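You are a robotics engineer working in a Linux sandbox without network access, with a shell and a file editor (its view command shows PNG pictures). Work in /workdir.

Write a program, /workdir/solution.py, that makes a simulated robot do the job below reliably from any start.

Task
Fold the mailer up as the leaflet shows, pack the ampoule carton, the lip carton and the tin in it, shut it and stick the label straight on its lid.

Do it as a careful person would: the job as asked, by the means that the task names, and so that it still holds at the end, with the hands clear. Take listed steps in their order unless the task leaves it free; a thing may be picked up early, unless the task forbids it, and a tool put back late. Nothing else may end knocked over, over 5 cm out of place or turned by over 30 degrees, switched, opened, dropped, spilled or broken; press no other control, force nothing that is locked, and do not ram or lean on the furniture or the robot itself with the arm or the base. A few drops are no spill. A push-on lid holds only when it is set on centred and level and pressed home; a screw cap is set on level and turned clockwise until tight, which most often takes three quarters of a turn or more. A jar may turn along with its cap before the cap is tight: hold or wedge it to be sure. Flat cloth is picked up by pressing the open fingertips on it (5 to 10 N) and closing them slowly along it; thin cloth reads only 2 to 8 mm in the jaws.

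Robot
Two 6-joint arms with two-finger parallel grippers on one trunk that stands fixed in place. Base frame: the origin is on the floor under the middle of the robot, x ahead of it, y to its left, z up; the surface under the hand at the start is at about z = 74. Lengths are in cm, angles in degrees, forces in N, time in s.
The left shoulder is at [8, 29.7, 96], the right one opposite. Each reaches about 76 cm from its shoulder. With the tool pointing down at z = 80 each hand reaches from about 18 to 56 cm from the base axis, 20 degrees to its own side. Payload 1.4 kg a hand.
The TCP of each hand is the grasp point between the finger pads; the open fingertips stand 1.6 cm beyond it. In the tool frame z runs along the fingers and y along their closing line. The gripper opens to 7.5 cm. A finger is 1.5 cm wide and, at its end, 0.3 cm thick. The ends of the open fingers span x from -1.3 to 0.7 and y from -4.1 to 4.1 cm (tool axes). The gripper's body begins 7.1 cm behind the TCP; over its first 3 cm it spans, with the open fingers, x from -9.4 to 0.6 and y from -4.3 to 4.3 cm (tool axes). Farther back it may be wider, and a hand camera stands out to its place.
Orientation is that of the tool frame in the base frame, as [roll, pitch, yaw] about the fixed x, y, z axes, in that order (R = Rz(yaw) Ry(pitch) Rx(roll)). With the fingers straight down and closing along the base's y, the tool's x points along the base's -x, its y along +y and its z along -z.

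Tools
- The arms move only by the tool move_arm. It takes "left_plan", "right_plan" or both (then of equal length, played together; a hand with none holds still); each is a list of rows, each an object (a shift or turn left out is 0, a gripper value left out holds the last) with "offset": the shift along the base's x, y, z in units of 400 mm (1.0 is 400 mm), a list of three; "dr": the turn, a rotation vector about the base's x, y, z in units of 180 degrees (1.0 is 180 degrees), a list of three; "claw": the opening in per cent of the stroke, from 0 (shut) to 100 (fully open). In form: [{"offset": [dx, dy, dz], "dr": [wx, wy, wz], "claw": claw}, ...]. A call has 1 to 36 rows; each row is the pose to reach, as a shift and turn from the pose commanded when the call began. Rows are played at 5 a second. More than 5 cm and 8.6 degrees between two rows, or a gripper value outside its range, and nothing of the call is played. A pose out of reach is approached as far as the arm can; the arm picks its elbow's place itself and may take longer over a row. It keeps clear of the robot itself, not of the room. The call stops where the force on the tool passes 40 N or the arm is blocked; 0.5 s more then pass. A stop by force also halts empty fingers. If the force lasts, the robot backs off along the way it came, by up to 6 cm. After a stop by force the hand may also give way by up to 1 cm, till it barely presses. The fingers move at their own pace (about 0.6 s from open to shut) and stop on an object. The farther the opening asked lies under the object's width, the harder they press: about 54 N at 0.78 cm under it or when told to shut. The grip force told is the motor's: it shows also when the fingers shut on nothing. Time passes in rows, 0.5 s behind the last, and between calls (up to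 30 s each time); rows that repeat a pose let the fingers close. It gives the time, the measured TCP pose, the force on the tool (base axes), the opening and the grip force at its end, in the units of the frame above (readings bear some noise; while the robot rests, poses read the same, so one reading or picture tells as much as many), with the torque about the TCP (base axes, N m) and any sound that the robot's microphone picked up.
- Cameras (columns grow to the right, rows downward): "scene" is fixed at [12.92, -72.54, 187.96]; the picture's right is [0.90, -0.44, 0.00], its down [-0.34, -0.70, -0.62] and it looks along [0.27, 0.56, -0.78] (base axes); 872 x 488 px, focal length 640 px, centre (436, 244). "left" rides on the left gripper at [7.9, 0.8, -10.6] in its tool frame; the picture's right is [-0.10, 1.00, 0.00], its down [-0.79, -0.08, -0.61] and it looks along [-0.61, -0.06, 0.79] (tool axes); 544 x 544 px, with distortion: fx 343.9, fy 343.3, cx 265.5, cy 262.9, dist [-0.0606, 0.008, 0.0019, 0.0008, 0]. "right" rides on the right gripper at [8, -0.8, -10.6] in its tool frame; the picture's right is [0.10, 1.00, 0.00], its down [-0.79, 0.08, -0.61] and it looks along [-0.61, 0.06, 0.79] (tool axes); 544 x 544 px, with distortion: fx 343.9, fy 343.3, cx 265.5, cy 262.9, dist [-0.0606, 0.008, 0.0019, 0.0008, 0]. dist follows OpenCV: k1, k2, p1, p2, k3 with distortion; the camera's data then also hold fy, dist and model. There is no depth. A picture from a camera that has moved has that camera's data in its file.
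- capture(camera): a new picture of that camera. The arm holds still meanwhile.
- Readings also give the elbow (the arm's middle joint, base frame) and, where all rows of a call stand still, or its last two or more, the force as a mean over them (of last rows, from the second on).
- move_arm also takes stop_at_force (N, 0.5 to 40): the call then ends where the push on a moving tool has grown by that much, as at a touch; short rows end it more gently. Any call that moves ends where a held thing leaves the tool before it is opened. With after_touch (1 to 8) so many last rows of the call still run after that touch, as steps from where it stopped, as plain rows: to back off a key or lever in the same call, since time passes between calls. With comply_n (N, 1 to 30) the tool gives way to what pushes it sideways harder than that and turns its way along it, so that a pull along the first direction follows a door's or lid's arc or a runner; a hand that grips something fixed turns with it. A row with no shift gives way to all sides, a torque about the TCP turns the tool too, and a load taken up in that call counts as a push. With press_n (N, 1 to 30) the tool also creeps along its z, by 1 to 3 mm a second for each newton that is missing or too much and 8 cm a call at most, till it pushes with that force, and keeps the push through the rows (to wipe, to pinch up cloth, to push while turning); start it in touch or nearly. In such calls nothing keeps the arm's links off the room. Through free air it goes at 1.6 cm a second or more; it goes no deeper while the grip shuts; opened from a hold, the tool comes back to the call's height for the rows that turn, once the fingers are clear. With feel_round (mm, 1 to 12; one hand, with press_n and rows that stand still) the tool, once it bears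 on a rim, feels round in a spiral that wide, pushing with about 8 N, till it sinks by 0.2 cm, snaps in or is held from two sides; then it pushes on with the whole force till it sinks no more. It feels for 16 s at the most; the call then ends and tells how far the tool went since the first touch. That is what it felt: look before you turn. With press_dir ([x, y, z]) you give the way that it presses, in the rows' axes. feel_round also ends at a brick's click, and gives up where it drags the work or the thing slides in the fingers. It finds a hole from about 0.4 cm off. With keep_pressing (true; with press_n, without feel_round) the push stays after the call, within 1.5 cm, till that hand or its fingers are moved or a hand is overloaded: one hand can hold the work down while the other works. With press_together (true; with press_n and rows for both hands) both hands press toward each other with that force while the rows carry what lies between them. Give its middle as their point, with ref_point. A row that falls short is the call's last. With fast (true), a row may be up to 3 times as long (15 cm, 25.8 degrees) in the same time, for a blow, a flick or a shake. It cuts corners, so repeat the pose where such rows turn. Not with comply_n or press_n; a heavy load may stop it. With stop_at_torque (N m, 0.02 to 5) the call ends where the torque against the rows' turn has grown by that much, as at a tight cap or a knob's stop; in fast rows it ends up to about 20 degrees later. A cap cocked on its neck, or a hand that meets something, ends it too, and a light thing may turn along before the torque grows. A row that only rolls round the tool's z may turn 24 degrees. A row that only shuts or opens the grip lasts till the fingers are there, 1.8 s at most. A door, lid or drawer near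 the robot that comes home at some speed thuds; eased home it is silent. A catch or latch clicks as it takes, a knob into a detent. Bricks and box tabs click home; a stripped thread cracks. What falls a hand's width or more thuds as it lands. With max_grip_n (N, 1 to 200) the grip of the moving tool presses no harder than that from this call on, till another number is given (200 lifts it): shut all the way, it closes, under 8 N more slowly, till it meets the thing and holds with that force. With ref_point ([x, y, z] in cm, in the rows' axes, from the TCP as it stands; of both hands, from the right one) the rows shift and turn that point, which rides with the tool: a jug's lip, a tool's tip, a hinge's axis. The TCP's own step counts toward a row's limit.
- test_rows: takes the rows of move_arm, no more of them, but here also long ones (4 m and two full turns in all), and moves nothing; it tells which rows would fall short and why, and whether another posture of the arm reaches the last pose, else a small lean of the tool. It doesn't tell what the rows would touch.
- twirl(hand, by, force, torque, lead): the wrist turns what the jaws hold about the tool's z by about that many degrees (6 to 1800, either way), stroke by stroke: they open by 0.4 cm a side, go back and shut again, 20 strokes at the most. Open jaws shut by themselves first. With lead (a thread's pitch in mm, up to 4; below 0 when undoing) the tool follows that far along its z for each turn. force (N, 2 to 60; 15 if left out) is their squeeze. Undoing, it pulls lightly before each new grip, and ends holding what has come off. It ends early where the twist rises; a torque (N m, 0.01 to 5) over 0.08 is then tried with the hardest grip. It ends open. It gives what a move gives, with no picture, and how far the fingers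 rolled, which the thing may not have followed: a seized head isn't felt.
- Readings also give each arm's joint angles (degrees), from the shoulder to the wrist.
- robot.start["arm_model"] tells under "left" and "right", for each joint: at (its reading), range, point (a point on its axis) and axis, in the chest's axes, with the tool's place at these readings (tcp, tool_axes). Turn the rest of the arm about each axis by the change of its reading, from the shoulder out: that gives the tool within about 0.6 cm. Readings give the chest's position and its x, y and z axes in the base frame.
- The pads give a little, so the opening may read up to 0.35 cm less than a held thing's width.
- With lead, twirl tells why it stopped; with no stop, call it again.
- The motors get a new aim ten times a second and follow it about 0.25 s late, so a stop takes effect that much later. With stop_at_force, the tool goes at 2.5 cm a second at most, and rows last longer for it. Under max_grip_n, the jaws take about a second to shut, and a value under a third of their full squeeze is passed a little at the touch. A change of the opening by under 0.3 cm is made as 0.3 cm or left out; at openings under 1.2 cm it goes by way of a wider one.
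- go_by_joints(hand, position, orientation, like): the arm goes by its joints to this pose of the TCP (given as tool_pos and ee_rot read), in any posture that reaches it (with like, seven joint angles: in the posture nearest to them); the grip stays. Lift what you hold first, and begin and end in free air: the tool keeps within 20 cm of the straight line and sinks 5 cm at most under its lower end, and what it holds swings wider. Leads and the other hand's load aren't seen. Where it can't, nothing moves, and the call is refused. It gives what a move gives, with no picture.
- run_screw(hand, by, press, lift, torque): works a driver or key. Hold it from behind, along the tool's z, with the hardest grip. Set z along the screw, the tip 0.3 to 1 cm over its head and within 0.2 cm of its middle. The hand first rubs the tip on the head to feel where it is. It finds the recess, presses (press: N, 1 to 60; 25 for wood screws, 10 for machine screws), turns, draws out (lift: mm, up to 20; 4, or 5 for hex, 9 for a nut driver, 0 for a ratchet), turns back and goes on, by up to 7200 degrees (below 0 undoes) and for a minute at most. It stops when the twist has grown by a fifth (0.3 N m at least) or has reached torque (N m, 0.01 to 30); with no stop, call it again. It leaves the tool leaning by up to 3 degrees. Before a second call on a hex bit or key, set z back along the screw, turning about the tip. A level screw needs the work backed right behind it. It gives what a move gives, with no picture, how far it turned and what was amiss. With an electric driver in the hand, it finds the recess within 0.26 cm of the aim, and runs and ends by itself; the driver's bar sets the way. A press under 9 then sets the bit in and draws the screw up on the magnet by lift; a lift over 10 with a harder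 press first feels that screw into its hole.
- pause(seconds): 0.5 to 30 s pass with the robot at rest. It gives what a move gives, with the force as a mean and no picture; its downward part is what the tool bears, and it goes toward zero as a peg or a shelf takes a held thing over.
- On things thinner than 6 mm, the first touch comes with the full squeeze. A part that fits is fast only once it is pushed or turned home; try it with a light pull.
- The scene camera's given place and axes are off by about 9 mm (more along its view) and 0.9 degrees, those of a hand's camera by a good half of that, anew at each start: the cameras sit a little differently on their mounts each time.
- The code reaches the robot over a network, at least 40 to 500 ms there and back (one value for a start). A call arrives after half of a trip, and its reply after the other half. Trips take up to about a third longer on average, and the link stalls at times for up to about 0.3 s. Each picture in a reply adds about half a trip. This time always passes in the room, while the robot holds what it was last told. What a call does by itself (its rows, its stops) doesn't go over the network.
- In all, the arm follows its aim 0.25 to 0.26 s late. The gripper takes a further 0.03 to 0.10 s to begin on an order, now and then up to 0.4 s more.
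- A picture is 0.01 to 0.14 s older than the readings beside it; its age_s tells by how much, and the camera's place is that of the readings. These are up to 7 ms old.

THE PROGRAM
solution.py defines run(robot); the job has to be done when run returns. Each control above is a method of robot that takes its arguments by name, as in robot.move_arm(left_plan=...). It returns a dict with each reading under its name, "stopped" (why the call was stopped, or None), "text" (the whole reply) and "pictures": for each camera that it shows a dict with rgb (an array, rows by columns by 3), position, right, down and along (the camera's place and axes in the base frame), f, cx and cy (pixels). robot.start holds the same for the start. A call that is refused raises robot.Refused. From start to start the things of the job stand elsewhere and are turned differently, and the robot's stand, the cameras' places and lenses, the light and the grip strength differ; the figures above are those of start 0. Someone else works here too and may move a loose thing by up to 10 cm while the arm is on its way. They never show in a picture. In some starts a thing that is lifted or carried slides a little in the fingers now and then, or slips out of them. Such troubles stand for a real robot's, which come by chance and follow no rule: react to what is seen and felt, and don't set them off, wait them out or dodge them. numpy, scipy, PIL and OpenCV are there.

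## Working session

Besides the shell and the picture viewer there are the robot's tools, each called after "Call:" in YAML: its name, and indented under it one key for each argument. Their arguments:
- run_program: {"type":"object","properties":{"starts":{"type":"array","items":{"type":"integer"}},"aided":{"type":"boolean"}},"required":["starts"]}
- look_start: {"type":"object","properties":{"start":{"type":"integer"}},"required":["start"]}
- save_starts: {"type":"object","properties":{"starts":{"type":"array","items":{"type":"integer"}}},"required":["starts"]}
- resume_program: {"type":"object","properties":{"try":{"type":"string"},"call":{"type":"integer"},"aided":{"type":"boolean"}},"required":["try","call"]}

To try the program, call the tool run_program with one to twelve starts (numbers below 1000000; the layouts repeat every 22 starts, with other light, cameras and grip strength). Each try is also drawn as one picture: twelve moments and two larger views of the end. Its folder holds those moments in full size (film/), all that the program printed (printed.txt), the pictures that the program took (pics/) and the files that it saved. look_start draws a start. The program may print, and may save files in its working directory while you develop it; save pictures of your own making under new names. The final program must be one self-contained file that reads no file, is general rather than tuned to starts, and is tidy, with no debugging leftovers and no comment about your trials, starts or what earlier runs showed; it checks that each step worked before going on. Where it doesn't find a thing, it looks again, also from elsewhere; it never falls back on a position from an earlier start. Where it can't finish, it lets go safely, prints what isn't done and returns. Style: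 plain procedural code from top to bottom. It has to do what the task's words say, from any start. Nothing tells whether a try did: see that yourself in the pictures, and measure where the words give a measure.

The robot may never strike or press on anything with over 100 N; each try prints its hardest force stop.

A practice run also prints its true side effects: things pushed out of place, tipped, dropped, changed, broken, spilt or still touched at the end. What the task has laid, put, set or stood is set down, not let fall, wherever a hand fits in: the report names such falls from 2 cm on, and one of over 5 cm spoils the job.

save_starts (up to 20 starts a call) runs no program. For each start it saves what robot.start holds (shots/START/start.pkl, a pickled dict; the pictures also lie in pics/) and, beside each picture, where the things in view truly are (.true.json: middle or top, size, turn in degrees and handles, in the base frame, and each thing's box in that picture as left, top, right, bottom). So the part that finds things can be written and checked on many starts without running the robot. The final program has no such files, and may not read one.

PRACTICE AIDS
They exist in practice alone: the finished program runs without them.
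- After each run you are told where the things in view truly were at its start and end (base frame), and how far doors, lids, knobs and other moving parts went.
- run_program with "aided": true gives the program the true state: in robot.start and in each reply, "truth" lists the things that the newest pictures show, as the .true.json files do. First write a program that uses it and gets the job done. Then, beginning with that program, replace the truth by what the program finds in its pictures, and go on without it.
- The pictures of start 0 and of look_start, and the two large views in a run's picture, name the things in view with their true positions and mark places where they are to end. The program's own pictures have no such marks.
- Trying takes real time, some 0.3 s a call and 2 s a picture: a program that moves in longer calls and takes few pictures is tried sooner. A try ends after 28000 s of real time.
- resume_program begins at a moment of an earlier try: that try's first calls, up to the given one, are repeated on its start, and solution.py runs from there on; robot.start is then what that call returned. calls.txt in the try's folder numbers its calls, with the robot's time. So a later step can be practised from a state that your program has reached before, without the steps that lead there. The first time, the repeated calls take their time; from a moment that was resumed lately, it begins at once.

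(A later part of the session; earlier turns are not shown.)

```bash
cd /workdir; wc -l src/*; cat src/40_fold.py
```

```text
   333 src/10_arm.py
   253 src/20_mailer.py
   250 src/30_vision.py
   259 src/35_look.py
   318 src/40_fold.py
    92 src/42_slide.py
    90 src/44_ears.py
   150 src/45_walls.py
   137 src/50_pack.py
   129 src/55_lid.py
   151 src/60_label.py
    72 src/70_run.py
  2234 total


# ---------------------------------------------------------------- laying the blank straight

BEST_X = 38.5
# Inner corners of the blank that face each other, with room for a fingertip of the left and of the right hand.
CORNER_PAIRS = np.array([np.multiply(pair, (side, 1, 1))[::order] for side, order in product((1, -1), (1, -1)) for pair in (
    [(15.7, -6.25, 0), (-15.7, 6.25, 0)], [(9.35, 23.45, 0), (-15.7, -6.25, 0)], [(9.35, 23.45, 0), (0, -12, 0)])])


def cramped(pose, room, us, vs):
    return max(room - room_at(placed(pose, [*product(us, vs, [0])])).min(), 0)


def far_off(pose, hand, place, most):
    return max(length((at(hand, (*place, 0), TOOL_DOWN, pose=pose).p - shoulder(hand))[:2]) - most, 0)


def too_near(pose, least, us, v):
    """By how much these places lie too near the robot's body."""
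    return max(least - placed(pose, [(u, v, 0) for u in us])[:, 0].min(), 0)


def wrung(pose, hand, place, R):
    """By how much a hand that works in this posture comes too near its joints' limits, or stretches its arm."""
    q = joints_of(hand, [at(hand, place, R, pose=pose)], S.error[hand])
    return max(12 - limit_margin(q), 0) ** 2 / 7 + 0.25 * max(50 - q[0, 2], 0)


def askew(pose):
    return 0.5 * abs(pose[0] - BEST_X) + 0.15 * abs(pose[1]) + 0.15 * abs(pose[2] + 90)


# Costs for a pose of the mailer that leaves too little room for a piece of work, or puts it out of reach.

def unfit_for_front_wall(pose):
    """The blank lies either with room for a finger before the wall, or with the wall over the table's edge."""
    x = max(S.edge + (8.5 if S.edge >= 29.5 else 15.5), BEST_X)
    return (3 * max(abs(pose[0] - x) - 0.3, 0) + 0.7 * max(abs(wrap(pose[2] + 90)) - 1, 0) + far_off(pose, 'left', (4, 4), 49)
            + far_off(pose, 'right', (0, -8), 45) + 2 * max(2 - blank_room(pose), 0))


def unfit_for_front_ears(pose):
    return 3 * too_near(pose, 31, (-EAR_U, EAR_U), -6) + 2 * cramped(pose, 2, (-16, 16, 22), (-11, -6))


def unfit_for_back_ears(pose):
    return (3 * cramped(pose, 3, (-17, 18, 24), (5, 12))
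            + sum(2 * far_off(pose, hand, (16, 8.5), 50) + 2 * far_off(pose, hand, (4, 4), 53) for hand in HANDS))


def unfit_for_left_wall(pose):
    return (3 * cramped(pose, 5, [-FLAP_U], (-3, 0, 3)) + 3 * far_off(pose, 'right', (EAR_U, 10.5), 46.5)
            + 2 * far_off(pose, 'left', (3, 0), 52) + 3 * too_near(pose, 36.5, (-26, -FLOOR_U), 0)
            + wrung(pose, 'left', (9, ROLL_V, 7), tool(63, ROLL_TILT)))


def unfit_for_right_wall(pose):
    return (3 * cramped(pose, 4, (26, 31, 36), (-5, 0, 5, 9)) + 2 * far_off(pose, 'left', (3, 0), 47)
            + 2 * far_off(pose, 'right', (FLOOR_U, 3), 50) + 3 * too_near(pose, 36.5, (-FLOOR_U, 26), 0)
            + wrung(pose, 'right', (9, ROLL_V, 7), tool(63, ROLL_TILT)))


def unfit_for_lid(pose):
    postures = [(hand, (19, 8.5, 15.5), tool(60, spin=90)) for hand in HANDS]
    postures += [('right', (6, 9, 27), tool(52, spin=90)), ('left', (2, 5.5, 22), about(X, -8) @ tool(35, spin=90))]
    return (0.8 * max(35 - abs(S.places['label'][1] - pose[1]), 0) + 3 * too_near(pose, 36.5, (-FLOOR_U, FLOOR_U), 0)
            + sum(wrung(pose, *posture) for posture in postures))


def blank_room(pose):
    return room_at(placed(pose, BLANK_OUTLINE)).min()


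def next_pose(goal):
    """Where the next drag should take the blank: nearer to the goal, clear of the other things, on the table."""
    turn = wrap(goal[2] - S.mailer[2])
    goal = np.r_[goal[:2], S.mailer[2] + turn]
    rooms = [blank_room(pose) for pose in np.linspace(S.mailer, goal, 6)]
    if abs(turn) <= 15 or abs(turn) <= 50 and min(rooms) > min(rooms[0], rooms[-1], 2.5) - 1:
        return goal
    turn /= max(np.ceil(abs(turn) / 48), 2)

    def cost(pose):
        total = 0.2 * length(pose[:2] - goal[:2]) + 0.2 * awkwardness(drag_tracks(CORNER_PAIRS, pose)).min()
        for passed in np.linspace(S.mailer, pose, 5)[1:]:
            nearest = placed(passed, BLANK_OUTLINE)[:, 0].min()
            total += 2 * max(3 - blank_room(passed), 0) + max(S.edge - 9 - nearest, 0) + max(11 - nearest, 0)
        return total
    shifts = np.arange(-12.5, 12.6, 1.25)
    return min((np.array([goal[0] + dx, goal[1] + dy, S.mailer[2] + turn]) for dx, dy in product(shifts, shifts)), key=cost)


def drag_tracks(pairs, target):
    """The ways of these pairs of corners over the table, by step, pair and hand."""
    return np.array([placed(pose, pairs) for pose in np.linspace(S.mailer, target, 6)])


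def awkwardness(tracks):
    reach = np.maximum(length(tracks[..., :2] - [(37, 14), (37, -14)]) - 5, 0) ** 2 / 10
    off_table = np.maximum(max(S.edge + 2.5, 23.5) - tracks[..., 0], 0)
    blocked = np.maximum(4 - room_at(tracks.reshape(-1, 3)), 0).reshape(reach.shape)
    blocked = blocked + np.maximum(17 - length(tracks[..., :2] - S.places['feeder'][:2]), 0)
    crossed = np.maximum(12 - (tracks[..., 0, 1] - tracks[..., 1, 1]), 0)
    return (reach + 9 * off_table + 3 * blocked).max(0).sum(1) + 3 * crossed.max(0)


def drag_ways(hand, pair, target, lean, forward, yaw):
    """A shut finger comes down beside the blank, slides into its corner and takes that along, pushing toward the other hand."""
    R, k = tool(lean, forward, yaw), HANDS.index(hand)
    tracks, mirrored = drag_tracks(pair, target), about(Z, -90) * (OUTWARD[hand], 1, 0)
    first, last = (placed(pose, pair[k] + 1.1 * np.sign(pair[k])) for pose in (S.mailer, target))
    ahead, across = np.gradient(tracks[:, k], axis=0) @ mirrored, (tracks[:, 1 - k] - tracks[:, k]) @ mirrored
    squeezes = 4.5 * across / length(across)[:, None] - 4 * Z
    pushes = squeezes + 2 * ahead / np.maximum(length(ahead), 0.15)[:, None]
    steps = [(first, 9, 0 * Z), (first, 1.5, 0 * Z), (first, 0, 0 * Z), (first, 0, -4 * Z), (tracks[0, k], 0, squeezes[0]),
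             *((p, 0, push) for p, push in zip(tracks[:, k], pushes)), (tracks[-1, k], 0, squeezes[-1]), (last, 0.2, 0 * Z), (last, 1, 0 * Z)]
    return [at(hand, (0, 0, dip(R) + z), R, push=push, pose=(*p[:2], -90)) for p, z, push in steps]


def drag(target):
    """The hands take the flat blank between two of its inner corners and slide it to the target pose.

    They go a little farther than that, for the play that the fingers have in the corners.
    """
    pair = CORNER_PAIRS[awkwardness(drag_tracks(CORNER_PAIRS, target)).argmin()]
    target = target + (target - S.mailer) / max(length(placed(target, pair) - placed(S.mailer, pair)).mean(), 0.5)
    postures, other = {}, None
    for hand in HANDS:
        postures[hand] = choose(hand, lambda **posture: drag_ways(hand, pair, target, **posture), obstacles(), other,
                                lean=(5, 12, -3, 20), forward=(5, 12, -3, 20, -10, 28), yaw=(0, 20, 40, 70))
        other = swept(hand, drag_ways(hand, pair, target, **postures[hand]))
    arrive({hand: drag_ways(hand, pair, target, **postures[hand])[0] for hand in HANDS})
    for hand in HANDS:
        look(hand)
    plans = {hand: drag_ways(hand, pair, target, **postures[hand]) for hand in HANDS}
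    together({hand: ways[:2] for hand, ways in plans.items()}, 3, settle=0)
    together({hand: ways[2:4] for hand, ways in plans.items()}, 0.6, settle=0)
    if move({hand: ways[4:] for hand, ways in plans.items()}, 1.0, settle=0):
        S.mailer = target
    together({hand: [shifted(S.aim[hand], 9 * Z)] for hand in HANDS}, 3, settle=0)


def lay_straight():
    poses = [np.array([x, y, -90]) for x, y in product(np.arange(36, 50, 0.5), np.arange(-22, 22, 1.0))]
    goal = min(poses, key=lambda pose: unfit_for_front_wall(pose) + 0.3 * (unfit_for_back_ears(pose) + unfit_for_left_wall(pose) + askew(pose)))
    for tries in range(9):
        if unfit_for_front_wall(S.mailer) < unfit_for_front_wall(goal) + 2.5 + 0.5 * tries:
            return
        drag(next_pose(goal))
        if not find_mailer([picture(hand) for hand in HANDS]) and not find_mailer(look_from(LOOKOUTS[1:2])):
            raise Failed('the blank was lost from sight')
    raise Failed('the blank could not be laid straight')


# ---------------------------------------------------------------- creasing flaps that lie on the table

def hold_down(hand, places, avoid, sweeps=(), push=(0, 0, -21)):
    """Presses the mailer on the table with the shut fingers, out of the way of the other hand's waypoints."""
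    def make(place, lean, forward, turn):
        R = tool(lean, forward, *turn)
        return [at(hand, (*place, z + CARD + dip(R)), R, push=share * np.array(push)) for z, share in ((9, 0), (1.8, 0), (-0.1, 0), (-0.1, 1))]
    chosen = choose(hand, make, obstacles(sweeps=sweeps), swept(OTHER[hand], avoid), place=places, lean=(20, 30, 10, 40, 48),
                    forward=(10, 0, 20, -10, -20), turn=((0, 0), (0, 45), (0, 90), (0, 20), (-25, 0), (25, 0), (25, 90), (-50, 0)))
    arrive({hand: make(**chosen)[0], OTHER[hand]: avoid[0]})
    look(hand)
    ways = make(**chosen)
    stroke(hand, ways[:2], cm=3, settle=0)
    stroke(hand, ways[2:], cm=0.7)


def let_go(hand):
    here = S.aim[hand]
    stroke(hand, [shifted(here, 0.3 * Z), shifted(here, 8.5 * Z)], cm=2.5, settle=0)


# The height of an edge that a finger can get under.
RAISED = 1.3
# A flap that lies on the table: a point of its hinge, the way it runs from there and how far.
Flap = namedtuple('Flap', 'hinge runs span')


def round_hinge(flap, angle, radius, behind=0.45, lowest=0.5):
    """The place just behind the flap's outer face at this angle and distance from its hinge."""
    c, s = cos_sin(angle)
    place = flap.hinge + flap.runs * (radius * c + behind * s)
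    return place + Z * max(CARD / 2 + radius * s - behind * c, lowest)


def leaning(flap, R, lean):
    return about(np.cross(flap.runs, Z), -lean) @ R


def pry_ways(hand, flap, R, floor=0.0, edge=0.0):
    """The upright finger meets the table beside the flap, pushes on its edge and lifts it by friction."""
    def beside(out, z, inward=0, down=0):
        return at(hand, flap.hinge + flap.runs * (flap.span + 0.3 + out) + z * Z, R, push=-inward * flap.runs - down * Z)
    lift = []
    for angle in np.linspace(0, 48, 4):
        c, s = cos_sin(angle)
        lift.append(at(hand, flap.hinge + flap.runs * (0.3 + edge + flap.span * c) + Z * (floor + 0.3 + flap.span * s), R,
                       push=-7.5 * (c * flap.runs + 0.3 * s * Z)))
    return SimpleNamespace(over=[beside(1.3, 9), beside(1.3, 3)], touch=[beside(1.3, dip(R)), beside(1.3, dip(R) - 0.1, down=6)],
                           push=[beside(1.3, floor, 2, 4), beside(0, floor, 10, 4), beside(0, floor, 7.5, 3)], lift=lift,
                           leave=[beside(0.5, 0.75 * flap.span + 0.5), beside(1.8, 0.6 * flap.span)])


def joined(parts):
    return [way for ways in vars(parts).values() for way in ways]


def pry(hand, flap, R):
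    ways = pry_ways(hand, flap, R)
    stroke(hand, ways.over[1:] + ways.touch, cm=0.8)
    floor = tip_on_mailer(hand)[2]
    stroke(hand, pry_ways(hand, flap, R, floor).push, cm=0.6)
    edge = np.clip((tip_on_mailer(hand) - flap.hinge) @ flap.runs - flap.span - 0.3, -0.8, 0.8)
    ways = pry_ways(hand, flap, R, floor, edge)
    stroke(hand, ways.lift, cm=1.6, settle=0)
    stroke(hand, ways.leave + ways.over[1:], cm=2)


def pry_up(hand, name, flap, postures, hold_places, then=(), sweeps=()):
    """Lifts a flap's edge off the table while the other hand holds the blank down, clear also of the waypoints that follow."""
    R = choose(hand, lambda R: joined(pry_ways(hand, flap, R)), obstacles(without=[name]), None, R=postures)['R']
    hold_down(OTHER[hand], hold_places, [*joined(pry_ways(hand, flap, R)), *then], sweeps)
    stroke(hand, pry_ways(hand, flap, R).over, cm=3)
    look(hand, spread=STILL)
    for _ in range(5):
        if edge_height(name) < RAISED:
            pry(hand, flap, R)
            look(hand, {name: (S.folds[name], 16)})
    if edge_height(name) < RAISED:
        raise Failed(f'the {name} did not come off the table')


def scoop_ways(hand, flap, R, leans):
    """The leaning finger gets under the raised edge and carries the flap round its hinge until it lies flat."""
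    def way(angle, distance, push=(0, 0, 0)):
        tilted = leaning(flap, R, np.interp(angle, (0, 70), leans))
        return at(hand, round_hinge(flap, angle, distance, lowest=dip(tilted) + 0.15), tilted, push=push)
    span, radius = flap.span, 3.5
    return SimpleNamespace(
        enter=[way(30, span + 3), way(0, span + 1.5), way(0, span - 0.6), way(20, span - 0.9), way(40, span - 1.4)],
        carry=[way(angle, radius) for angle in np.linspace(60, 172, 8)] + [way(175, radius, -4 * Z)],
        leave=[way(150, radius), way(120, radius), way(95, radius + 0.5), way(72, span + 0.5), way(62, span + 4)])


# Ways to pry up the front wall: the push, and the hand's lean, yaw and forward tilt at first, in between and for the lift.
ROCKING = (8.5, (-3, 14, 8), (28, 14, 8), (28, -4, 20))
WIDE_ROCKING = (9, (-3, 24, 3), (30, 24, 3), (30, -4, 20))
RUBBING = (11, (0, 0, 2), (8, 0, 2), (8, 0, 2))


def front_wall_pry_ways(u, manner=ROCKING, floor=0.0, edge=0.0):
    """The pad of one open finger meets the wall's edge. Rocked on its corner, the finger becomes a ramp under that edge."""
    def way(radius, z, inward, down, posture, gap=6):
        lean, yaw, forward = posture
        R = about(Z, -yaw) @ about(X, forward) @ tool(lean, spin=90)
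        place = (u + 0.55 * (1 - cos_sin(lean)[0]), -FLOOR_V - radius, z + 0.5 * abs(R[2, 0]))
        return at('right', place, R, gap, inward * Y - down * Z, finger=-Y)
    push, first, rocked, ramp = manner
    lift = [way(edge + WALL * c - 0.1, floor - 0.7 + WALL * s, push * (1 - 0.45 * s), -2 * s, ramp, 6 - 3 * s)
            for c, s in map(cos_sin, range(14, 71, 14))]
    return SimpleNamespace(
        over=[way(8.2, 9, 0, 0, rocked), way(8.2, 3, 0, 0, rocked), way(8.2, 1.2, 0, 0, first)], touch=[way(8.2, 0.1, 0, 0, first), way(8.2, 0, 0, 6, first)],
        push=[way(8.2, floor, 2, 4, first), way(6.9, floor, push + 1, 4, first), way(6.9, floor, push, 4, first)],
        rock=[way(WALL + edge, floor, push, 3, posture) for posture in (rocked, ramp)], lift=lift,
        leave=[way(5, 7, 0, 0, ramp, 3.2), way(8.2, 9, 0, 0, rocked)])


def pry_front_wall(u, manner):
    ways = front_wall_pry_ways(u, manner)
    stroke('right', ways.over, cm=3, settle=0)
    stroke('right', ways.touch, cm=0.7)
    floor = tip_on_mailer('right')[2] - ways.touch[1].p[2] + TABLE
    stroke('right', front_wall_pry_ways(u, manner, floor).push, cm=0.6)
    edge = np.clip((S.aim['right'].p - as_true('right', reading('right')).p) @ about(Z, S.mailer[2])[:, 1], -0.8, 0.8)
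    ways = front_wall_pry_ways(u, manner, floor, edge)
    stroke('right', ways.rock, settle=0)
    stroke('right', ways.lift, settle=0)
    stroke('right', ways.leave, cm=2)


def front_wall_fold_ways(u, lean, forward):
    """The shut fingers carry the raised wall over until it nearly lies on the floor, so that it springs back to upright."""
    def way(angle, radius=5.0, force=0.0):
        c, s = cos_sin(angle)
        place = round_hinge(Flap(np.array([u, -FLOOR_V, 0]), -Y, WALL), angle, radius)
        return at('right', place, tool(lean, np.interp(radius, (5, 8), (28, forward)), spin=90), push=force * (s * Y + c * Z))
    return SimpleNamespace(enter=[way(50, 12), way(20, 8.5), way(15, 6.5), way(40, 5.8, 3)],
                           carry=[way(angle, force=angle / 20) for angle in (60, 80, 100, 120, 140, 158, 171)] + [way(171, force=13)],
                           leave=[way(171, force=6), way(150, force=4), way(120, force=2), way(95), way(80), way(70, 8), way(70, 11)])


def fold_front_wall():
    """The fingers keep beside the wall's notch, and the left hand holds the floor about in line with their push."""
    parts = S.unsure = ['front wall', 'left front ear', 'right front ear']
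    if S.folds['front wall'] < 14:
        lay_straight()
    u = min((2.4, -2.4, -4, -6), key=lambda u: abs(placed(S.mailer, (u, 0, 0))[1]))
    chosen = choose('right', lambda **choice: joined(front_wall_fold_ways(**choice)), obstacles(without=parts), None,
                    u=(u + 4.5 if u > -3 else -3.6,), lean=(28, 20), forward=(18, 10, 3))
    path = joined(front_wall_pry_ways(u)) + joined(front_wall_fold_ways(**chosen))
    hold_down('left', [(-u + side, v) for side, v in ((0, 3.8), (1.2, 4.7), (2.4, 4.7))], path, [{'front wall': 90}], (0, -4, -22))
    look('right')
    for manner in (ROCKING, WIDE_ROCKING, RUBBING, ROCKING, RUBBING):
        if S.folds['front wall'] < 14 and abs(wrap(S.mailer[2] + 90)) < 15:
            pry_front_wall(u, manner)
            look('right', {'front wall': (S.folds['front wall'], 15, 33)})
    if S.folds['front wall'] < 14:
        raise Failed('the front wall did not come off the table')
    ways = front_wall_fold_ways(**chosen)
    stroke('right', ways.enter[:2], cm=2.5, settle=0)
    stroke('right', ways.enter[2:] + ways.carry, settle=4)
    stroke('right', ways.leave, cm=1.6)
    look('right', {'front wall': (60, 88), 'left front ear': (-38,), 'right front ear': (-38,)})
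    let_go('left')
```

```bash
cd /workdir; cat src/20_mailer.py
```

```text
# ---------------------------------------------------------------- the mailer

CARD = 0.3
FLOOR_U, FLOOR_V, WALL = 10.33, 5.65, 6.8
EAR_U, TOP_U, INNER_U, FLAP_U = 10.0, 17.12, 17.8, 24.32
LID_V, TUCK_V, WING_U = 12.45, 23.38, 9.25
EAR = np.array([(EAR_U, 6.03), (15.1, 6.03), (15.1, 10.75), (12.7, 12.1), (EAR_U, 12.2)])
WING = np.array([(WING_U, 12.72), (10.2, 12.85), (11.4, 13.35), (13.05, 14.7), (15.02, 17.3), (15.02, 20.7), (WING_U, 22.85)])
NOTCH = np.array([(-1.15, 0), (-0.95, 0.55), (-0.55, 0.92), (0, 1.05), (0.55, 0.92), (0.95, 0.55), (1.15, 0)]) - (0, LID_V)
TAB = np.array([(FLAP_U, 1.85), (FLAP_U + 0.25, 2.2), (FLAP_U + 0.25, 3.65), (FLAP_U, 4.0)])

# A panel: the one it hangs on, a point of its hinge, the way it runs from there, and its flat outline.
Panel = namedtuple('Panel', 'parent hinge runs outline')


def rectangle(u0, u1, v0, v1):
    return np.array([(u0, v0), (u1, v0), (u1, v1), (u0, v1)])


def blank_panels():
    panels = {
        'floor': Panel(None, (0, 0), Y, rectangle(-FLOOR_U, FLOOR_U, -FLOOR_V, FLOOR_V)),
        'front wall': Panel('floor', (0, -FLOOR_V), -Y, np.vstack([rectangle(EAR_U, -EAR_U, -FLOOR_V, -LID_V)[[3, 0, 1, 2]], NOTCH])),
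        'back wall': Panel('floor', (0, FLOOR_V), Y, rectangle(-EAR_U, EAR_U, FLOOR_V, LID_V)),
        'lid': Panel('back wall', (0, LID_V), Y, rectangle(-WING_U, WING_U, LID_V, TUCK_V)),
        'tuck flap': Panel('lid', (0, TUCK_V), Y, np.array([(-8.75, TUCK_V), (8.75, TUCK_V), (8.75, 27.5), (8.2, 28.9),
                                                           (6.8, 29.5), (-6.8, 29.5), (-8.2, 28.9), (-8.75, 27.5)]))}
    for side, s in OUTWARD.items():
        for name, parent, hinge, outline in (
                ('front ear', 'front wall', EAR_U, EAR * (1, -1)),
                ('back ear', 'back wall', EAR_U, EAR),
                ('wing', 'lid', WING_U, WING),
                ('outer wall', 'floor', FLOOR_U, rectangle(FLOOR_U, TOP_U, -FLOOR_V, FLOOR_V)),
                ('wall top', side + ' outer wall', TOP_U, rectangle(TOP_U, INNER_U, -5.35, 5.35)),
                ('inner wall', side + ' wall top', INNER_U,
                 np.array([(INNER_U, -5.3), (FLAP_U, -5), *TAB[::-1] * (1, -1), *TAB, (FLAP_U, 5), (INNER_U, 5.3)]))):
            panels[f'{side} {name}'] = Panel(parent, (s * hinge, 0), s * X, outline * (s, 1))
    return panels


PANELS = blank_panels()
SLOTS = [rectangle(9.42, 9.88, 1.77, 4.12) * signs for signs in product((-1, 1), (-1, 1))]


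def panel_frames(folds):
    """For each panel the turn and shift that take its flat outline to its place on the mailer."""
    frames = {None: (np.eye(3), CARD / 2 * Z)}
    for name, panel in PANELS.items():
        R, t = frames[panel.parent]
        fold, hinge = about(np.cross(panel.runs, Z), folds.get(name, 0.0)), np.array([*panel.hinge, 0])
        frames[name] = R @ fold, t + R @ (hinge - fold @ hinge)
    return frames


def grid_in(outline, step):
    low, high = outline.min(0), outline.max(0)
    axes = [np.linspace(a, b, int(np.ceil((b - a) / step)) + 1) for a, b in zip(low, high)]
    contour = outline.astype(np.float32)
    return np.array([p for p in product(*axes) if cv2.pointPolygonTest(contour, p, True) > -0.2])


def along_outline(outline, step):
    return np.vstack([np.linspace(a, b, int(np.ceil(length(b - a) / step)), endpoint=False)
                      for a, b in zip(outline, np.roll(outline, -1, 0))])


PANEL_POINTS = {name: grid_in(panel.outline, 1.3) for name, panel in PANELS.items()}
BLANK_OUTLINE = np.pad(np.vstack([along_outline(panel.outline, 3) for panel in PANELS.values()]), ((0, 0), (0, 1)))


def placed(pose, points):
    """Points of a thing's own frame in the base frame, for its pose (x, y, yaw) on the table."""
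    return np.asarray(points) @ about(Z, pose[2]).T + (pose[0], pose[1], TABLE)


def mailer_points(folds, without=()):
    frames = panel_frames(folds)
    return placed(S.mailer, np.vstack([points @ frames[name][0][:, :2].T + frames[name][1]
                                       for name, points in PANEL_POINTS.items() if name not in without]))


def edge_height(name):
    R, t = panel_frames(S.folds)[name]
    return (PANEL_POINTS[name] @ R[:, :2].T + t)[:, 2].max()


def tool(lean=0, forward=0, yaw=0, spin=0):
    """Tool axes on the mailer. At zero the fingers point down and close along u, with the camera in front.

    The hand leans out to its own side and the fingers point forward; a spin of 90 puts the camera outside.
    """
    return about(Z, -yaw) @ about(Y, lean) @ about(X, forward) @ about(Z, spin + 90) @ TOOL_DOWN


def at(hand, place, R, gap=0.0, push=(0, 0, 0), finger=None, pose=None):
    """A waypoint on the mailer, mirrored for the left hand.

    With finger (a direction), it is the tip of the finger on that side that comes to the place.
    """
    place = np.array(place, float)
    if finger is not None:
        place -= np.sign(R[:, 1] @ finger) * gap / 2 * R[:, 1]
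    pose = S.mailer if pose is None else pose
    to_base = about(Z, pose[2]) @ np.diag([OUTWARD[hand], 1, 1])
    return Way(placed(pose, np.zeros(3)) + to_base @ place, to_base @ R @ np.diag([1, OUTWARD[hand], 1]), to_base @ np.array(push, float), gap)


def dip(R):
    """How far the lowest corner of the shut fingers lies under the middle of their tips."""
    return 0.5 * abs(R[2, 0]) + 0.3 * abs(R[2, 1])


def tip_on_mailer(hand):
    offset = as_true(hand, reading(hand)).p - placed(S.mailer, np.zeros(3))
    return offset @ about(Z, S.mailer[2]) * (OUTWARD[hand], 1, 1)


# ---------------------------------------------------------------- choosing postures and routes

CLUTTER_TOP, FEEDER_TOP = 1.5, 7.5
SIZES = {'feeder': (13.5, 13.3), 'label': (8.5, 11)}


def obstacles(without=(), sweeps=()):
    """Points of all that stands on the table, with the mailer also in the given further states of folding."""
    clouds = [mailer_points({**S.folds, **folds}, without) for folds in ({}, *sweeps)]
    for name, (width, depth) in SIZES.items():
        if name in S.places and name not in without:
            top = grid_in(rectangle(-width / 2, width / 2, -depth / 2, depth / 2), 1.5)
            clouds += [placed(S.places[name], np.c_[top, np.full(len(top), z)]) for z in np.arange(FEEDER_TOP + 0.3, 4, -1.5)]
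    if 'clutter' not in without:
        clouds.append(S.clutter + CLUTTER_TOP * Z)
    points = np.vstack([*clouds, shoulder('left') - 50 * X])
    return cKDTree(points[points[:, 2] > TABLE + 0.9])


def swept(hand, ways):
    """The balls that the arm fills along these waypoints, as it stands and as it is commanded."""
    dense = filled({hand: list(ways)}, 3, 10)[hand]
    (q, commanded, strain), gaps = loaded_joints(hand, dense), [w.gap for w in dense]
    centres, radii = arm_balls(hand, q, gaps, S.error[hand])
    q, centres = np.vstack([q, commanded]), np.vstack([centres, arm_balls(hand, commanded, gaps, NO_ERROR)[0]])
    trees = {radius: cKDTree(centres[:, radii == radius].reshape(-1, 3)) for radius in np.unique(radii)}
    return SimpleNamespace(q=q, centres=centres, radii=radii, real=len(dense), strain=strain, trees=trees)


def room_for(arm, cloud, other):
    """For each step, the least room between an arm and the table, the things on it, the robot's body and the other arm."""
    centres = arm.centres[:arm.real]
    rooms = [(cloud.query(centres, distance_upper_bound=9)[0] - arm.radii).min(1),
             (centres[..., 2] - TABLE - arm.radii)[:, :len(ARM_BALLS)].min(1)]
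    ahead, above = arm.centres[:, 5:, 0] - BEAM[0], arm.centres[:, 5:, 2] - BEAM[1]
    own = [np.hypot(np.maximum(ahead, 0), np.maximum(above, 0)) + np.minimum(np.maximum(ahead, above), 0) - arm.radii[5:],
           length(abs(arm.centres[:, 14:, :2]) - shoulder('left')[:2]) - SHOULDER_RADIUS - arm.radii[14:]]
    for radius, tree in other.trees.items() if other else ():
        own.append(tree.query(arm.centres, distance_upper_bound=radius + 10)[0] - arm.radii - radius - 1)
    return np.concatenate([*rooms, np.hstack(own).min(1) - S.wariness]).reshape(-1, arm.real).min(0)


def trouble(hand, ways, cloud, other):
    """A cost that grows as the waypoints near the joints' limits, a stretched arm, a strained wrist or a collision."""
    arm = swept(hand, ways)
    margin = limit_margin(arm.q)
    if margin < 1:
        return 1000 - margin
    room = room_for(arm, cloud, other).min()
    return (max(7 - margin, 0) + 0.015 * max(55 - arm.q[:, 2].min(), 0) ** 2 + 0.3 * max(arm.strain - 13, 0)
            + max(arm.strain - MOST_STRAIN, 0) + 4 * max(1.5 - room, 0) + 30 * max(0.3 - room, 0))


def standing(hand):
    return swept(hand, [S.aim[hand]])


def cheapest(candidates, rough, further, most=None):
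    """The candidate with the least sum of a rough cost and a further one that takes long to work out, and that sum."""
    best, least = None, np.inf
    for cost, candidate in sorted(((rough(candidate), candidate) for candidate in candidates), key=lambda pair: pair[0])[:most]:
        if cost >= least:
            break
        cost += further(candidate)
        if cost < least:
            best, least = candidate, cost
    return best, least


def choose(hand, make, cloud, other, **choices):
    """The arguments for make whose waypoints are the least trouble. Of each choice the first is liked best."""
    def arguments(ranks):
        return {name: values[rank] for (name, values), rank in zip(choices.items(), ranks)}
    best, least = cheapest(product(*(range(len(values)) for values in choices.values())), lambda ranks: 0.5 * sum(ranks),
                           lambda ranks: trouble(hand, make(**arguments(ranks)), cloud, other))
    if least >= 1000:
        raise Failed(f'the {hand} hand finds no posture for its work')
    return arguments(best)


def by_joints(hand, nodes):
    """Waypoints that lead from node to node evenly in all joints."""
    q = joints_of(hand, nodes, S.error[hand])
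    ways = []
    for k, node in enumerate(nodes[1:]):
        if 0 in (k, len(nodes) - 2 - k) and length(node.p - nodes[k].p) == 0:
            continue
        count = steps_between(nodes[k], node, 3, 6)
        inner = tip_poses(hand, np.linspace(q[k], q[k + 1], count + 1), S.error[hand])
        gaps = np.linspace(nodes[k].gap, node.gap, count + 1)
        ways += [Way(p, R, np.zeros(3), gap) for p, R, gap in zip(*inner, gaps)][1:-1] + [node]
    return ways


def parked(hand, gap):
    return Way(np.array([31, -27.0 * OUTWARD[hand], TABLE + 20]), TOOL_DOWN, np.zeros(3), gap)


def travel(hand, goal, **options):
    """Goes through free air by the most direct route that keeps clear."""
    here = shifted(S.aim[hand], 0)
    cloud, other, out = obstacles(), standing(OTHER[hand]), -OUTWARD[hand] * Y
    detours = [0 * Z, 5 * Z, 5 * out + 2 * Z, 3 * Z - 6 * X, 11 * Z, 7 * out + 3 * Z - 8 * X, 9 * Z - 7 * X, 12 * out + 6 * Z - 4 * X,
               2 * Z - 17 * X]

    def route(first, last):
        return by_joints(hand, [here, shifted(here, first), shifted(goal, last), goal])

    def crowding(pair):
        arm = swept(hand, [here, *route(*pair)])
        if limit_margin(arm.q) <= -2:
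            return np.inf
        room = room_for(arm, cloud, other)
        return (np.maximum(3 - room, 0) ** 2).sum() + 30 * max(0.5 - room.min(), 0) + max(3 - limit_margin(arm.q), 0)
    best = cheapest(product(detours, detours), lambda pair: 0.15 * length(np.array(pair)).sum(), crowding)[0]
    if best is None:
        raise Failed(f'the {hand} hand finds no way to its work')
    stroke(hand, route(*best), cm=4, degrees=8, **options)
    true_up(hand)


def park(hand):
    travel(hand, parked(hand, S.aim[hand].gap))


def arrive(goals):
    """Brings both hands to their goals, the one first that the other is less in the way of."""
    cloud = obstacles()
    costs = {hand: trouble(hand, [goal], cloud, standing(OTHER[hand])) for hand, goal in goals.items()}
    order = sorted(goals, key=costs.get)
    if costs[order[0]] > 6:
        park(order[1])
    for hand in order:
        travel(hand, goals[hand])
```

```bash
cd /workdir; cat src/10_arm.py
```

```text
"""Folds the mailer, packs the three goods in it, shuts it and sticks the label on its lid.

Lengths are in cm, angles in degrees and forces in N. Places on the mailer are given as
(u, v, z): u along the floor to the right, v toward the lid, z above the table. A hand's
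strokes are written as for the right hand, and mirrored in u for the left.
"""
import re
from collections import namedtuple
from itertools import dropwhile, product
from types import SimpleNamespace

import cv2
import numpy as np
from scipy.optimize import least_squares
from scipy.spatial import cKDTree
from scipy.spatial.transform import Rotation

HANDS = ('left', 'right')
OTHER = {'left': 'right', 'right': 'left'}
OUTWARD = {'left': -1, 'right': 1}
TABLE = 74.0
X, Y, Z = np.eye(3)
S = SimpleNamespace()


class Failed(Exception):
    """A step that could not be done."""


# ---------------------------------------------------------------- geometry

def about(axis, degrees):
    return Rotation.from_rotvec(np.multiply.outer(degrees, axis), degrees=True).as_matrix()


def turn_between(a, b):
    """The rotation vector, in degrees, that takes orientation a to b."""
    return Rotation.from_matrix(b @ np.swapaxes(a, -1, -2)).as_rotvec(degrees=True)


def turned(vector):
    return Rotation.from_rotvec(vector, degrees=True).as_matrix()


def cos_sin(degrees):
    return np.cos(np.radians(degrees)), np.sin(np.radians(degrees))


def wrap(degrees, period=360):
    return (degrees + period / 2) % period - period / 2


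def length(vectors):
    return np.linalg.norm(vectors, axis=-1)


# ---------------------------------------------------------------- the arms

LIMITS = np.array([[-148, 173], [-88, 118], [22, 175], [-88, 88], [2, 178], [-118, 118]], float)
STIFFNESS = np.array([80, 80, 80, 10, 10, 10.0])
JOINT_FRICTION = np.array([0.3, 0.9, 0.55, 0.45, 0.4, 0.4])
TOOL_DOWN = np.diag([-1.0, 1.0, -1.0])
FINGERTIP = 1.6
WRIST_TO_TIP = np.array([4.4, 0, 16.63 + FINGERTIP])
FULL_GAP, PALM, MOST_STRAIN = 7.5, 8.7, 19.5
BEAM, SHOULDER_RADIUS = (16.3, 88.7), 6.5


def row_of_balls(link, first, last, radius, count):
    return [(link, *centre, radius) for centre in np.linspace(first, last, count)]


# Link (upper arm, forearm, wrist, hand), centre in that link's frame and radius.
ARM_BALLS = np.array(
    row_of_balls(0, (0, 0, 13), (0, 0, 26.4), 4.2, 3)
    + row_of_balls(1, (0, 0, 0), (2.3, 0, 6), 5.5, 2)
    + row_of_balls(1, (4, 0, 7), (21, 0, 5), 3.2, 6)
    + row_of_balls(1, (24.6, 0, 6), (24.6, 0, 6), 4.6, 1)
    + row_of_balls(1, (26.5, -4, 6), (26.5, 4, 6), 1.6, 2)
    + row_of_balls(2, (8, -2, 1), (8, -2, 1), 2.2, 1)
    + row_of_balls(2, (0.4, 0, 6), (4.5, 0, 2.6), 2.9, 3)
    + row_of_balls(2, (5, 0, 0), (7.2, 0, -1.2), 2.8, 2)
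    + row_of_balls(2, (7.5, 0, 1), (7.5, 0, 2.4), 2.6, 2)
    + row_of_balls(3, (-4.4, 0, -19.6), (-4.4, 0, -13.6), 3.0, 3)
    + row_of_balls(3, (-8, -2.9, -10.2), (-0.8, -2.9, -10.2), 1.6, 4)
    + row_of_balls(3, (-8, 2.9, -10.2), (-0.8, 2.9, -10.2), 1.6, 4)
    + row_of_balls(3, (-8, 0, -10.2), (-0.8, 0, -10.2), 1.6, 2)
    + row_of_balls(3, (1, 0, -13.1), (6, 0, -13.1), 1.2, 3)
    + row_of_balls(3, (8.5, 0, -13), (8.5, 0, -13), 2.2, 1))
# A finger and its link as balls: centre from the fingertip, and radius.
FINGER_BALLS = np.array([(0, 0.15, -0.5, 0.5), (-0.4, 0.3, -2, 0.7), (0, 0.5, -4, 0.7), (-2.3, 0.5, -4, 0.7),
                         (-0.2, 0.8, -6.6, 0.9), (-2.2, 0.8, -6.6, 0.9), (-4.2, 0.8, -6.6, 0.9), (-4.2, 3.1, -8, 0.8)])

NO_LOAD = np.zeros((0, 4))
# An arm's error: the offsets of its six joints, and a shift and a turn of the fingertips in the base frame.
NO_ERROR = np.zeros(12)

# A waypoint: the middle between the fingertips, the tool's axes, the push and the opening.
Way = namedtuple('Way', 'p R push gap')


def shoulder(hand):
    return np.array([6, -30.0 * OUTWARD[hand], 96])


def joints_for(hand, p, R):
    """Joint angles for stacks of fingertip poses; an elbow angle of zero marks those out of reach."""
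    side = -OUTWARD[hand]
    wrist = p - R @ WRIST_TO_TIP - shoulder(hand)
    azimuth = np.degrees(np.arctan2(wrist[:, 1], wrist[:, 0]))
    pitch, roll, spin = Rotation.from_matrix(about(Z, -azimuth) @ R @ TOOL_DOWN).as_euler('YXZ', degrees=True).T
    out = length(wrist[:, :2]) - 2 + 7.4 * cos_sin(pitch)[1]
    up = wrist[:, 2] + 7.4 * cos_sin(pitch)[0]
    upper, fore = 26.4, np.hypot(24.5, 6)
    cosine = (out ** 2 + up ** 2 - upper ** 2 - fore ** 2) / (2 * upper * fore)
    bend = np.arccos(np.clip(cosine, -1, 1))
    second = np.degrees(np.arctan2(out, up) - np.arctan2(fore * np.sin(bend), upper + fore * np.cos(bend)))
    third = np.degrees(bend + np.arctan2(6, 24.5)) - 100 * np.maximum(cosine - 1, 0)
    return np.column_stack([-side * azimuth, second, third, pitch - second - third + 180, 90 + side * roll, side * spin])


def link_frames(hand, q, error):
    """Origins and axes of the upper arm, the forearm, the wrist and the fingertips."""
    side, q = -OUTWARD[hand], q + error[:6]
    swing = about(Z, -side * q[:, 0])
    upper = swing @ about(Y, q[:, 1])
    fore = upper @ about(Y, q[:, 2] - 90)
    wrist = fore @ about(Y, q[:, 3] - 90)
    tool = wrist @ about(X, side * (q[:, 4] - 90)) @ about(Z, side * q[:, 5]) @ TOOL_DOWN
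    root = shoulder(hand) + error[6:9] + swing @ [2, 0, 0]
    elbow = root + upper @ [0, 0, 26.4]
    joint = elbow + fore @ [24.5, 0, 6] + wrist @ [0, 0, -7.4]
    return np.stack([root, elbow, joint, joint + tool @ WRIST_TO_TIP], 1), np.stack([upper, fore, wrist, turned(error[9:]) @ tool], 1)


def tip_poses(hand, q, error=NO_ERROR):
    origins, axes = link_frames(hand, q, error)
    return origins[:, 3], axes[:, 3]


def joints_of(hand, ways, error=NO_ERROR):
    return joints_for(hand, np.array([w.p for w in ways]) - error[6:9], turned(-error[9:]) @ np.array([w.R for w in ways])) - error[:6]


def as_true(hand, way):
    """Where the fingertips truly are when they read like this."""
    p, R = tip_poses(hand, joints_of(hand, [way]), S.error[hand])
    return way._replace(p=p[0], R=R[0])


def as_read(hand, way):
    p, R = tip_poses(hand, joints_of(hand, [way], S.error[hand]))
    return way._replace(p=p[0], R=R[0])


def yielding(hand, q):
    """By how many degrees each joint gives way to one newton on the hand, along each axis."""
    def point(joints):
        p, R = tip_poses(hand, joints)
        return p - S.bears_at[hand] * R[:, :, 2]
    levers = np.stack([point(q + nudge) - point(q) for nudge in 0.01 * np.eye(6)], 1) / np.radians(0.01) / 100
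    return np.degrees(levers / STIFFNESS[:, None])


def loaded_joints(hand, ways):
    """The joint angles of the waypoints, those to command so that the soft joints give their push, and the strain of that.

    An arm that trails its command by too much is stopped as blocked, so a push is cut down to what the arm can give.
    """
    q, push = joints_of(hand, ways, S.error[hand]), np.array([w.push for w in ways])
    if not push.any():
        return q, q, 0.0
    give = np.einsum('njk,nk->nj', yielding(hand, q), push)
    (p, R), (pushed, bent) = tip_poses(hand, q), tip_poses(hand, q + give)
    strain = np.maximum(length(turn_between(R, bent)), 1.47 * length(pushed - p))
    return q, q + give * (MOST_STRAIN / np.maximum(strain, MOST_STRAIN))[:, None], strain.max()


def limit_margin(q):
    return min((q - LIMITS[:, 0]).min(), (LIMITS[:, 1] - q).min())


def arm_balls(hand, q, gaps, error):
    """Centres (row, ball, xyz) and radii of the balls that fill the arm, then its fingers, then what they hold."""
    origins, axes = link_frames(hand, q, error)
    link = ARM_BALLS[:, 0].astype(int)
    centres = [origins[:, link] + np.einsum('nbij,bj->nbi', axes[:, link], ARM_BALLS[:, 1:4])]
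    for side in (-1, 1):
        local = (FINGER_BALLS[:, :3] + np.multiply.outer(gaps, Y / 2)[:, None]) * (1, side, 1)
        centres.append(origins[:, 3:] + np.einsum('nij,nbj->nbi', axes[:, 3], local))
    load = S.load[hand]
    centres.append(origins[:, 3:] + np.einsum('nij,bj->nbi', axes[:, 3], load[:, :3]))
    return np.concatenate(centres, 1), np.r_[ARM_BALLS[:, 4], FINGER_BALLS[:, 3], FINGER_BALLS[:, 3], load[:, 3]]


def between(a, b, share):
    return Way(a.p + share * (b.p - a.p), turned(share * turn_between(a.R, b.R)) @ a.R,
               a.push + share * (b.push - a.push), a.gap + share * (b.gap - a.gap))


def steps_between(a, b, cm, degrees):
    return max(1, int(np.ceil(max(length(b.p - a.p) / cm, length(turn_between(a.R, b.R)) / degrees,
                                  length(b.push - a.push) / 8, abs(b.gap - a.gap) / (1.2 * cm)))))


def filled(plans, cm, degrees):
    """The hands' waypoints with steps between them, in equal number for each hand."""
    dense = {hand: [ways[0]] for hand, ways in plans.items()}
    for k in range(1, len(next(iter(plans.values())))):
        count = max(steps_between(ways[k - 1], ways[k], cm, degrees) for ways in plans.values())
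        for hand, ways in plans.items():
            dense[hand] += [between(ways[k - 1], ways[k], (i + 1) / count) for i in range(count)]
    return dense


# ---------------------------------------------------------------- moving

def reading(hand):
    """The fingertips' pose as the robot reads it."""
    R = Rotation.from_euler('xyz', S.reply[hand + '_ee_rot'], degrees=True).as_matrix()
    return Way(S.reply[hand + '_tool_pos'] + FINGERTIP * R[:, 2], R, np.zeros(3), S.reply[hand + '_finger_gap'])


def felt(hand):
    """The push of the fingertips, from how far the joints lag behind their command."""
    now, sent = joints_of(hand, [reading(hand), S.sent[hand]])
    return np.linalg.lstsq(yielding(hand, now[None])[0], sent - now - S.lead[hand] * JOINT_FRICTION)[0]


def stay(hand):
    """The hand is to stay where it has got to, without pushing."""
    S.aim[hand], S.lead[hand] = as_true(hand, reading(hand))._replace(gap=S.sent[hand].gap), np.zeros(6)


def commands(hand, ways):
    """Poses to command for these waypoints, ahead of them by the load and by the joints' friction."""
    q = loaded_joints(hand, ways)[1]
    if limit_margin(q[1:]) < -3:
        raise Failed(f'the {hand} hand cannot reach a place')
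    leads = [S.lead[hand]]
    for step in np.diff(q, axis=0):
        leads.append(np.clip(leads[-1] + step / 0.25, -1, 1))
    S.lead[hand] = leads[-1]
    q = np.clip(q + np.array(leads) * JOINT_FRICTION, LIMITS[:, 0] + 0.5, LIMITS[:, 1] - 0.5)
    poses = [Way(p, R, np.zeros(3), w.gap) for p, R, w in zip(*tip_poses(hand, q), ways)]
    return [S.sent[hand]] + poses[1:]


def row_for(origin, way):
    shift = way.p - origin.p - FINGERTIP * (way.R[:, 2] - origin.R[:, 2])
    return {'offset': (shift / 40).tolist(), 'dr': (turn_between(origin.R, way.R) / 180).tolist(),
            'claw': float(np.clip(100 * way.gap / FULL_GAP, 0, 100))}


def shortfalls():
    """For each hand that fell short in the last call: the row, and by how many centimetres and degrees."""
    found = re.findall(r'(left|right) hand out of reach.*?row (\d+).*?short by ([\d.]+) cm and ([\d.]+)', S.reply['text'])
    return {hand: (int(row), float(cm), float(degrees)) for hand, row, cm, degrees in found}


def cut_short(last, row, cm, degrees):
    """The pose that a hand was sent to in place of a row that it could not take."""
    step = row_for(last, row)
    size, miss = max((40 * length(step['offset']), cm), (18 * length(step['dr']), degrees / 10))
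    return between(last, row, max(1 - miss / max(size, 0.01), 0))._replace(gap=row.gap)


def move(plans, cm=3.5, degrees=7, settle=1, carrying=False, **options):
    """Takes the hands through their waypoints together. Tells whether they got there.

    Card that slides off a finger, a jolt or a row that falls a little short also ends a call. The hands then go on,
    unless a thing that is being carried may be lost.
    """
    dense = filled({hand: [S.aim[hand], *ways] for hand, ways in plans.items()}, cm, degrees)
    rows = {hand: commands(hand, ways) for hand, ways in dense.items()}
    rows = {hand: ways + ways[-1:] * settle for hand, ways in rows.items()}
    patience = 8
    while len(rows[next(iter(rows))]) > 1:
        rows = filled({hand: [S.sent[hand], *ways[1:]] for hand, ways in rows.items()}, 4.6, 8.3)
        S.reply = S.robot.move_arm(**{hand + '_plan': [row_for(ways[0], w) for w in ways[1:37]]
                                      for hand, ways in rows.items()}, **options)
        S.clicks += S.reply['text'].count('click')
        stopped, short = S.reply['stopped'] or '', shortfalls()
        played = min([36, len(rows[next(iter(rows))]) - 1] + [row for row, _, _ in short.values()])
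        if stopped:
            row = re.search(r'row (\d+)', stopped)
            played = max(int(row[1]) - 2, 0) if row else 0
            patience -= 9 if carrying or not row else 1 if 'left the tool' in stopped else 3 if 'force' in stopped else 5
            rows = {hand: rows.get(hand, [S.sent[hand]] * len(rows[next(iter(rows))])) for hand in HANDS}
            S.sent = {hand: reading(hand)._replace(gap=rows[hand][played + 1].gap) for hand in HANDS}
        else:
            S.sent.update({hand: ways[played] for hand, ways in rows.items()})
            for hand, (_, short_cm, short_degrees) in short.items():
                S.sent[hand] = cut_short(*rows[hand][played - 1:played + 1], short_cm, short_degrees)
                patience -= 9 if short_cm > 3.5 or short_degrees > 9 else 0.3 + 0.5 * short_cm
        if patience < 0:
            S.wariness = min(S.wariness + 0.6 * bool(short), 1.2)
            for hand in rows:
                stay(hand)
            return False
        rows = {hand: ways[played:] for hand, ways in rows.items()}
    S.aim.update({hand: ways[-1] for hand, ways in plans.items()})
    return True


def together(plans, cm=1.2, **options):
    if not move(plans, cm, **options):
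        raise Failed('a hand was stopped on its way')


def stroke(hand, ways, cm=1.2, **options):
    together({hand: ways}, cm, **options)


def grip(hand, gap, force=200, wait=0):
    stroke(hand, [S.aim[hand]._replace(gap=gap)], cm=FULL_GAP, settle=1 + round(5 * wait), max_grip_n=force)


def true_up(hand):
    """In free air a hand rests where it is sent. If it does not, a row was cut short, and the command is put right."""
    p, R = tip_poses(hand, joints_of(hand, [reading(hand)]) + S.lead[hand] * JOINT_FRICTION)
    if length(p[0] - S.sent[hand].p) > 0.6 or length(turn_between(R[0], S.sent[hand].R)) > 2.5:
        S.sent[hand] = S.sent[hand]._replace(p=p[0], R=R[0])
        stroke(hand, [S.aim[hand]])


def forget_load(hand):
    S.held.pop(hand, None)
    S.load[hand] = NO_LOAD


def shifted(way, shift):
    return way._replace(p=way.p + shift, push=np.zeros(3))
```

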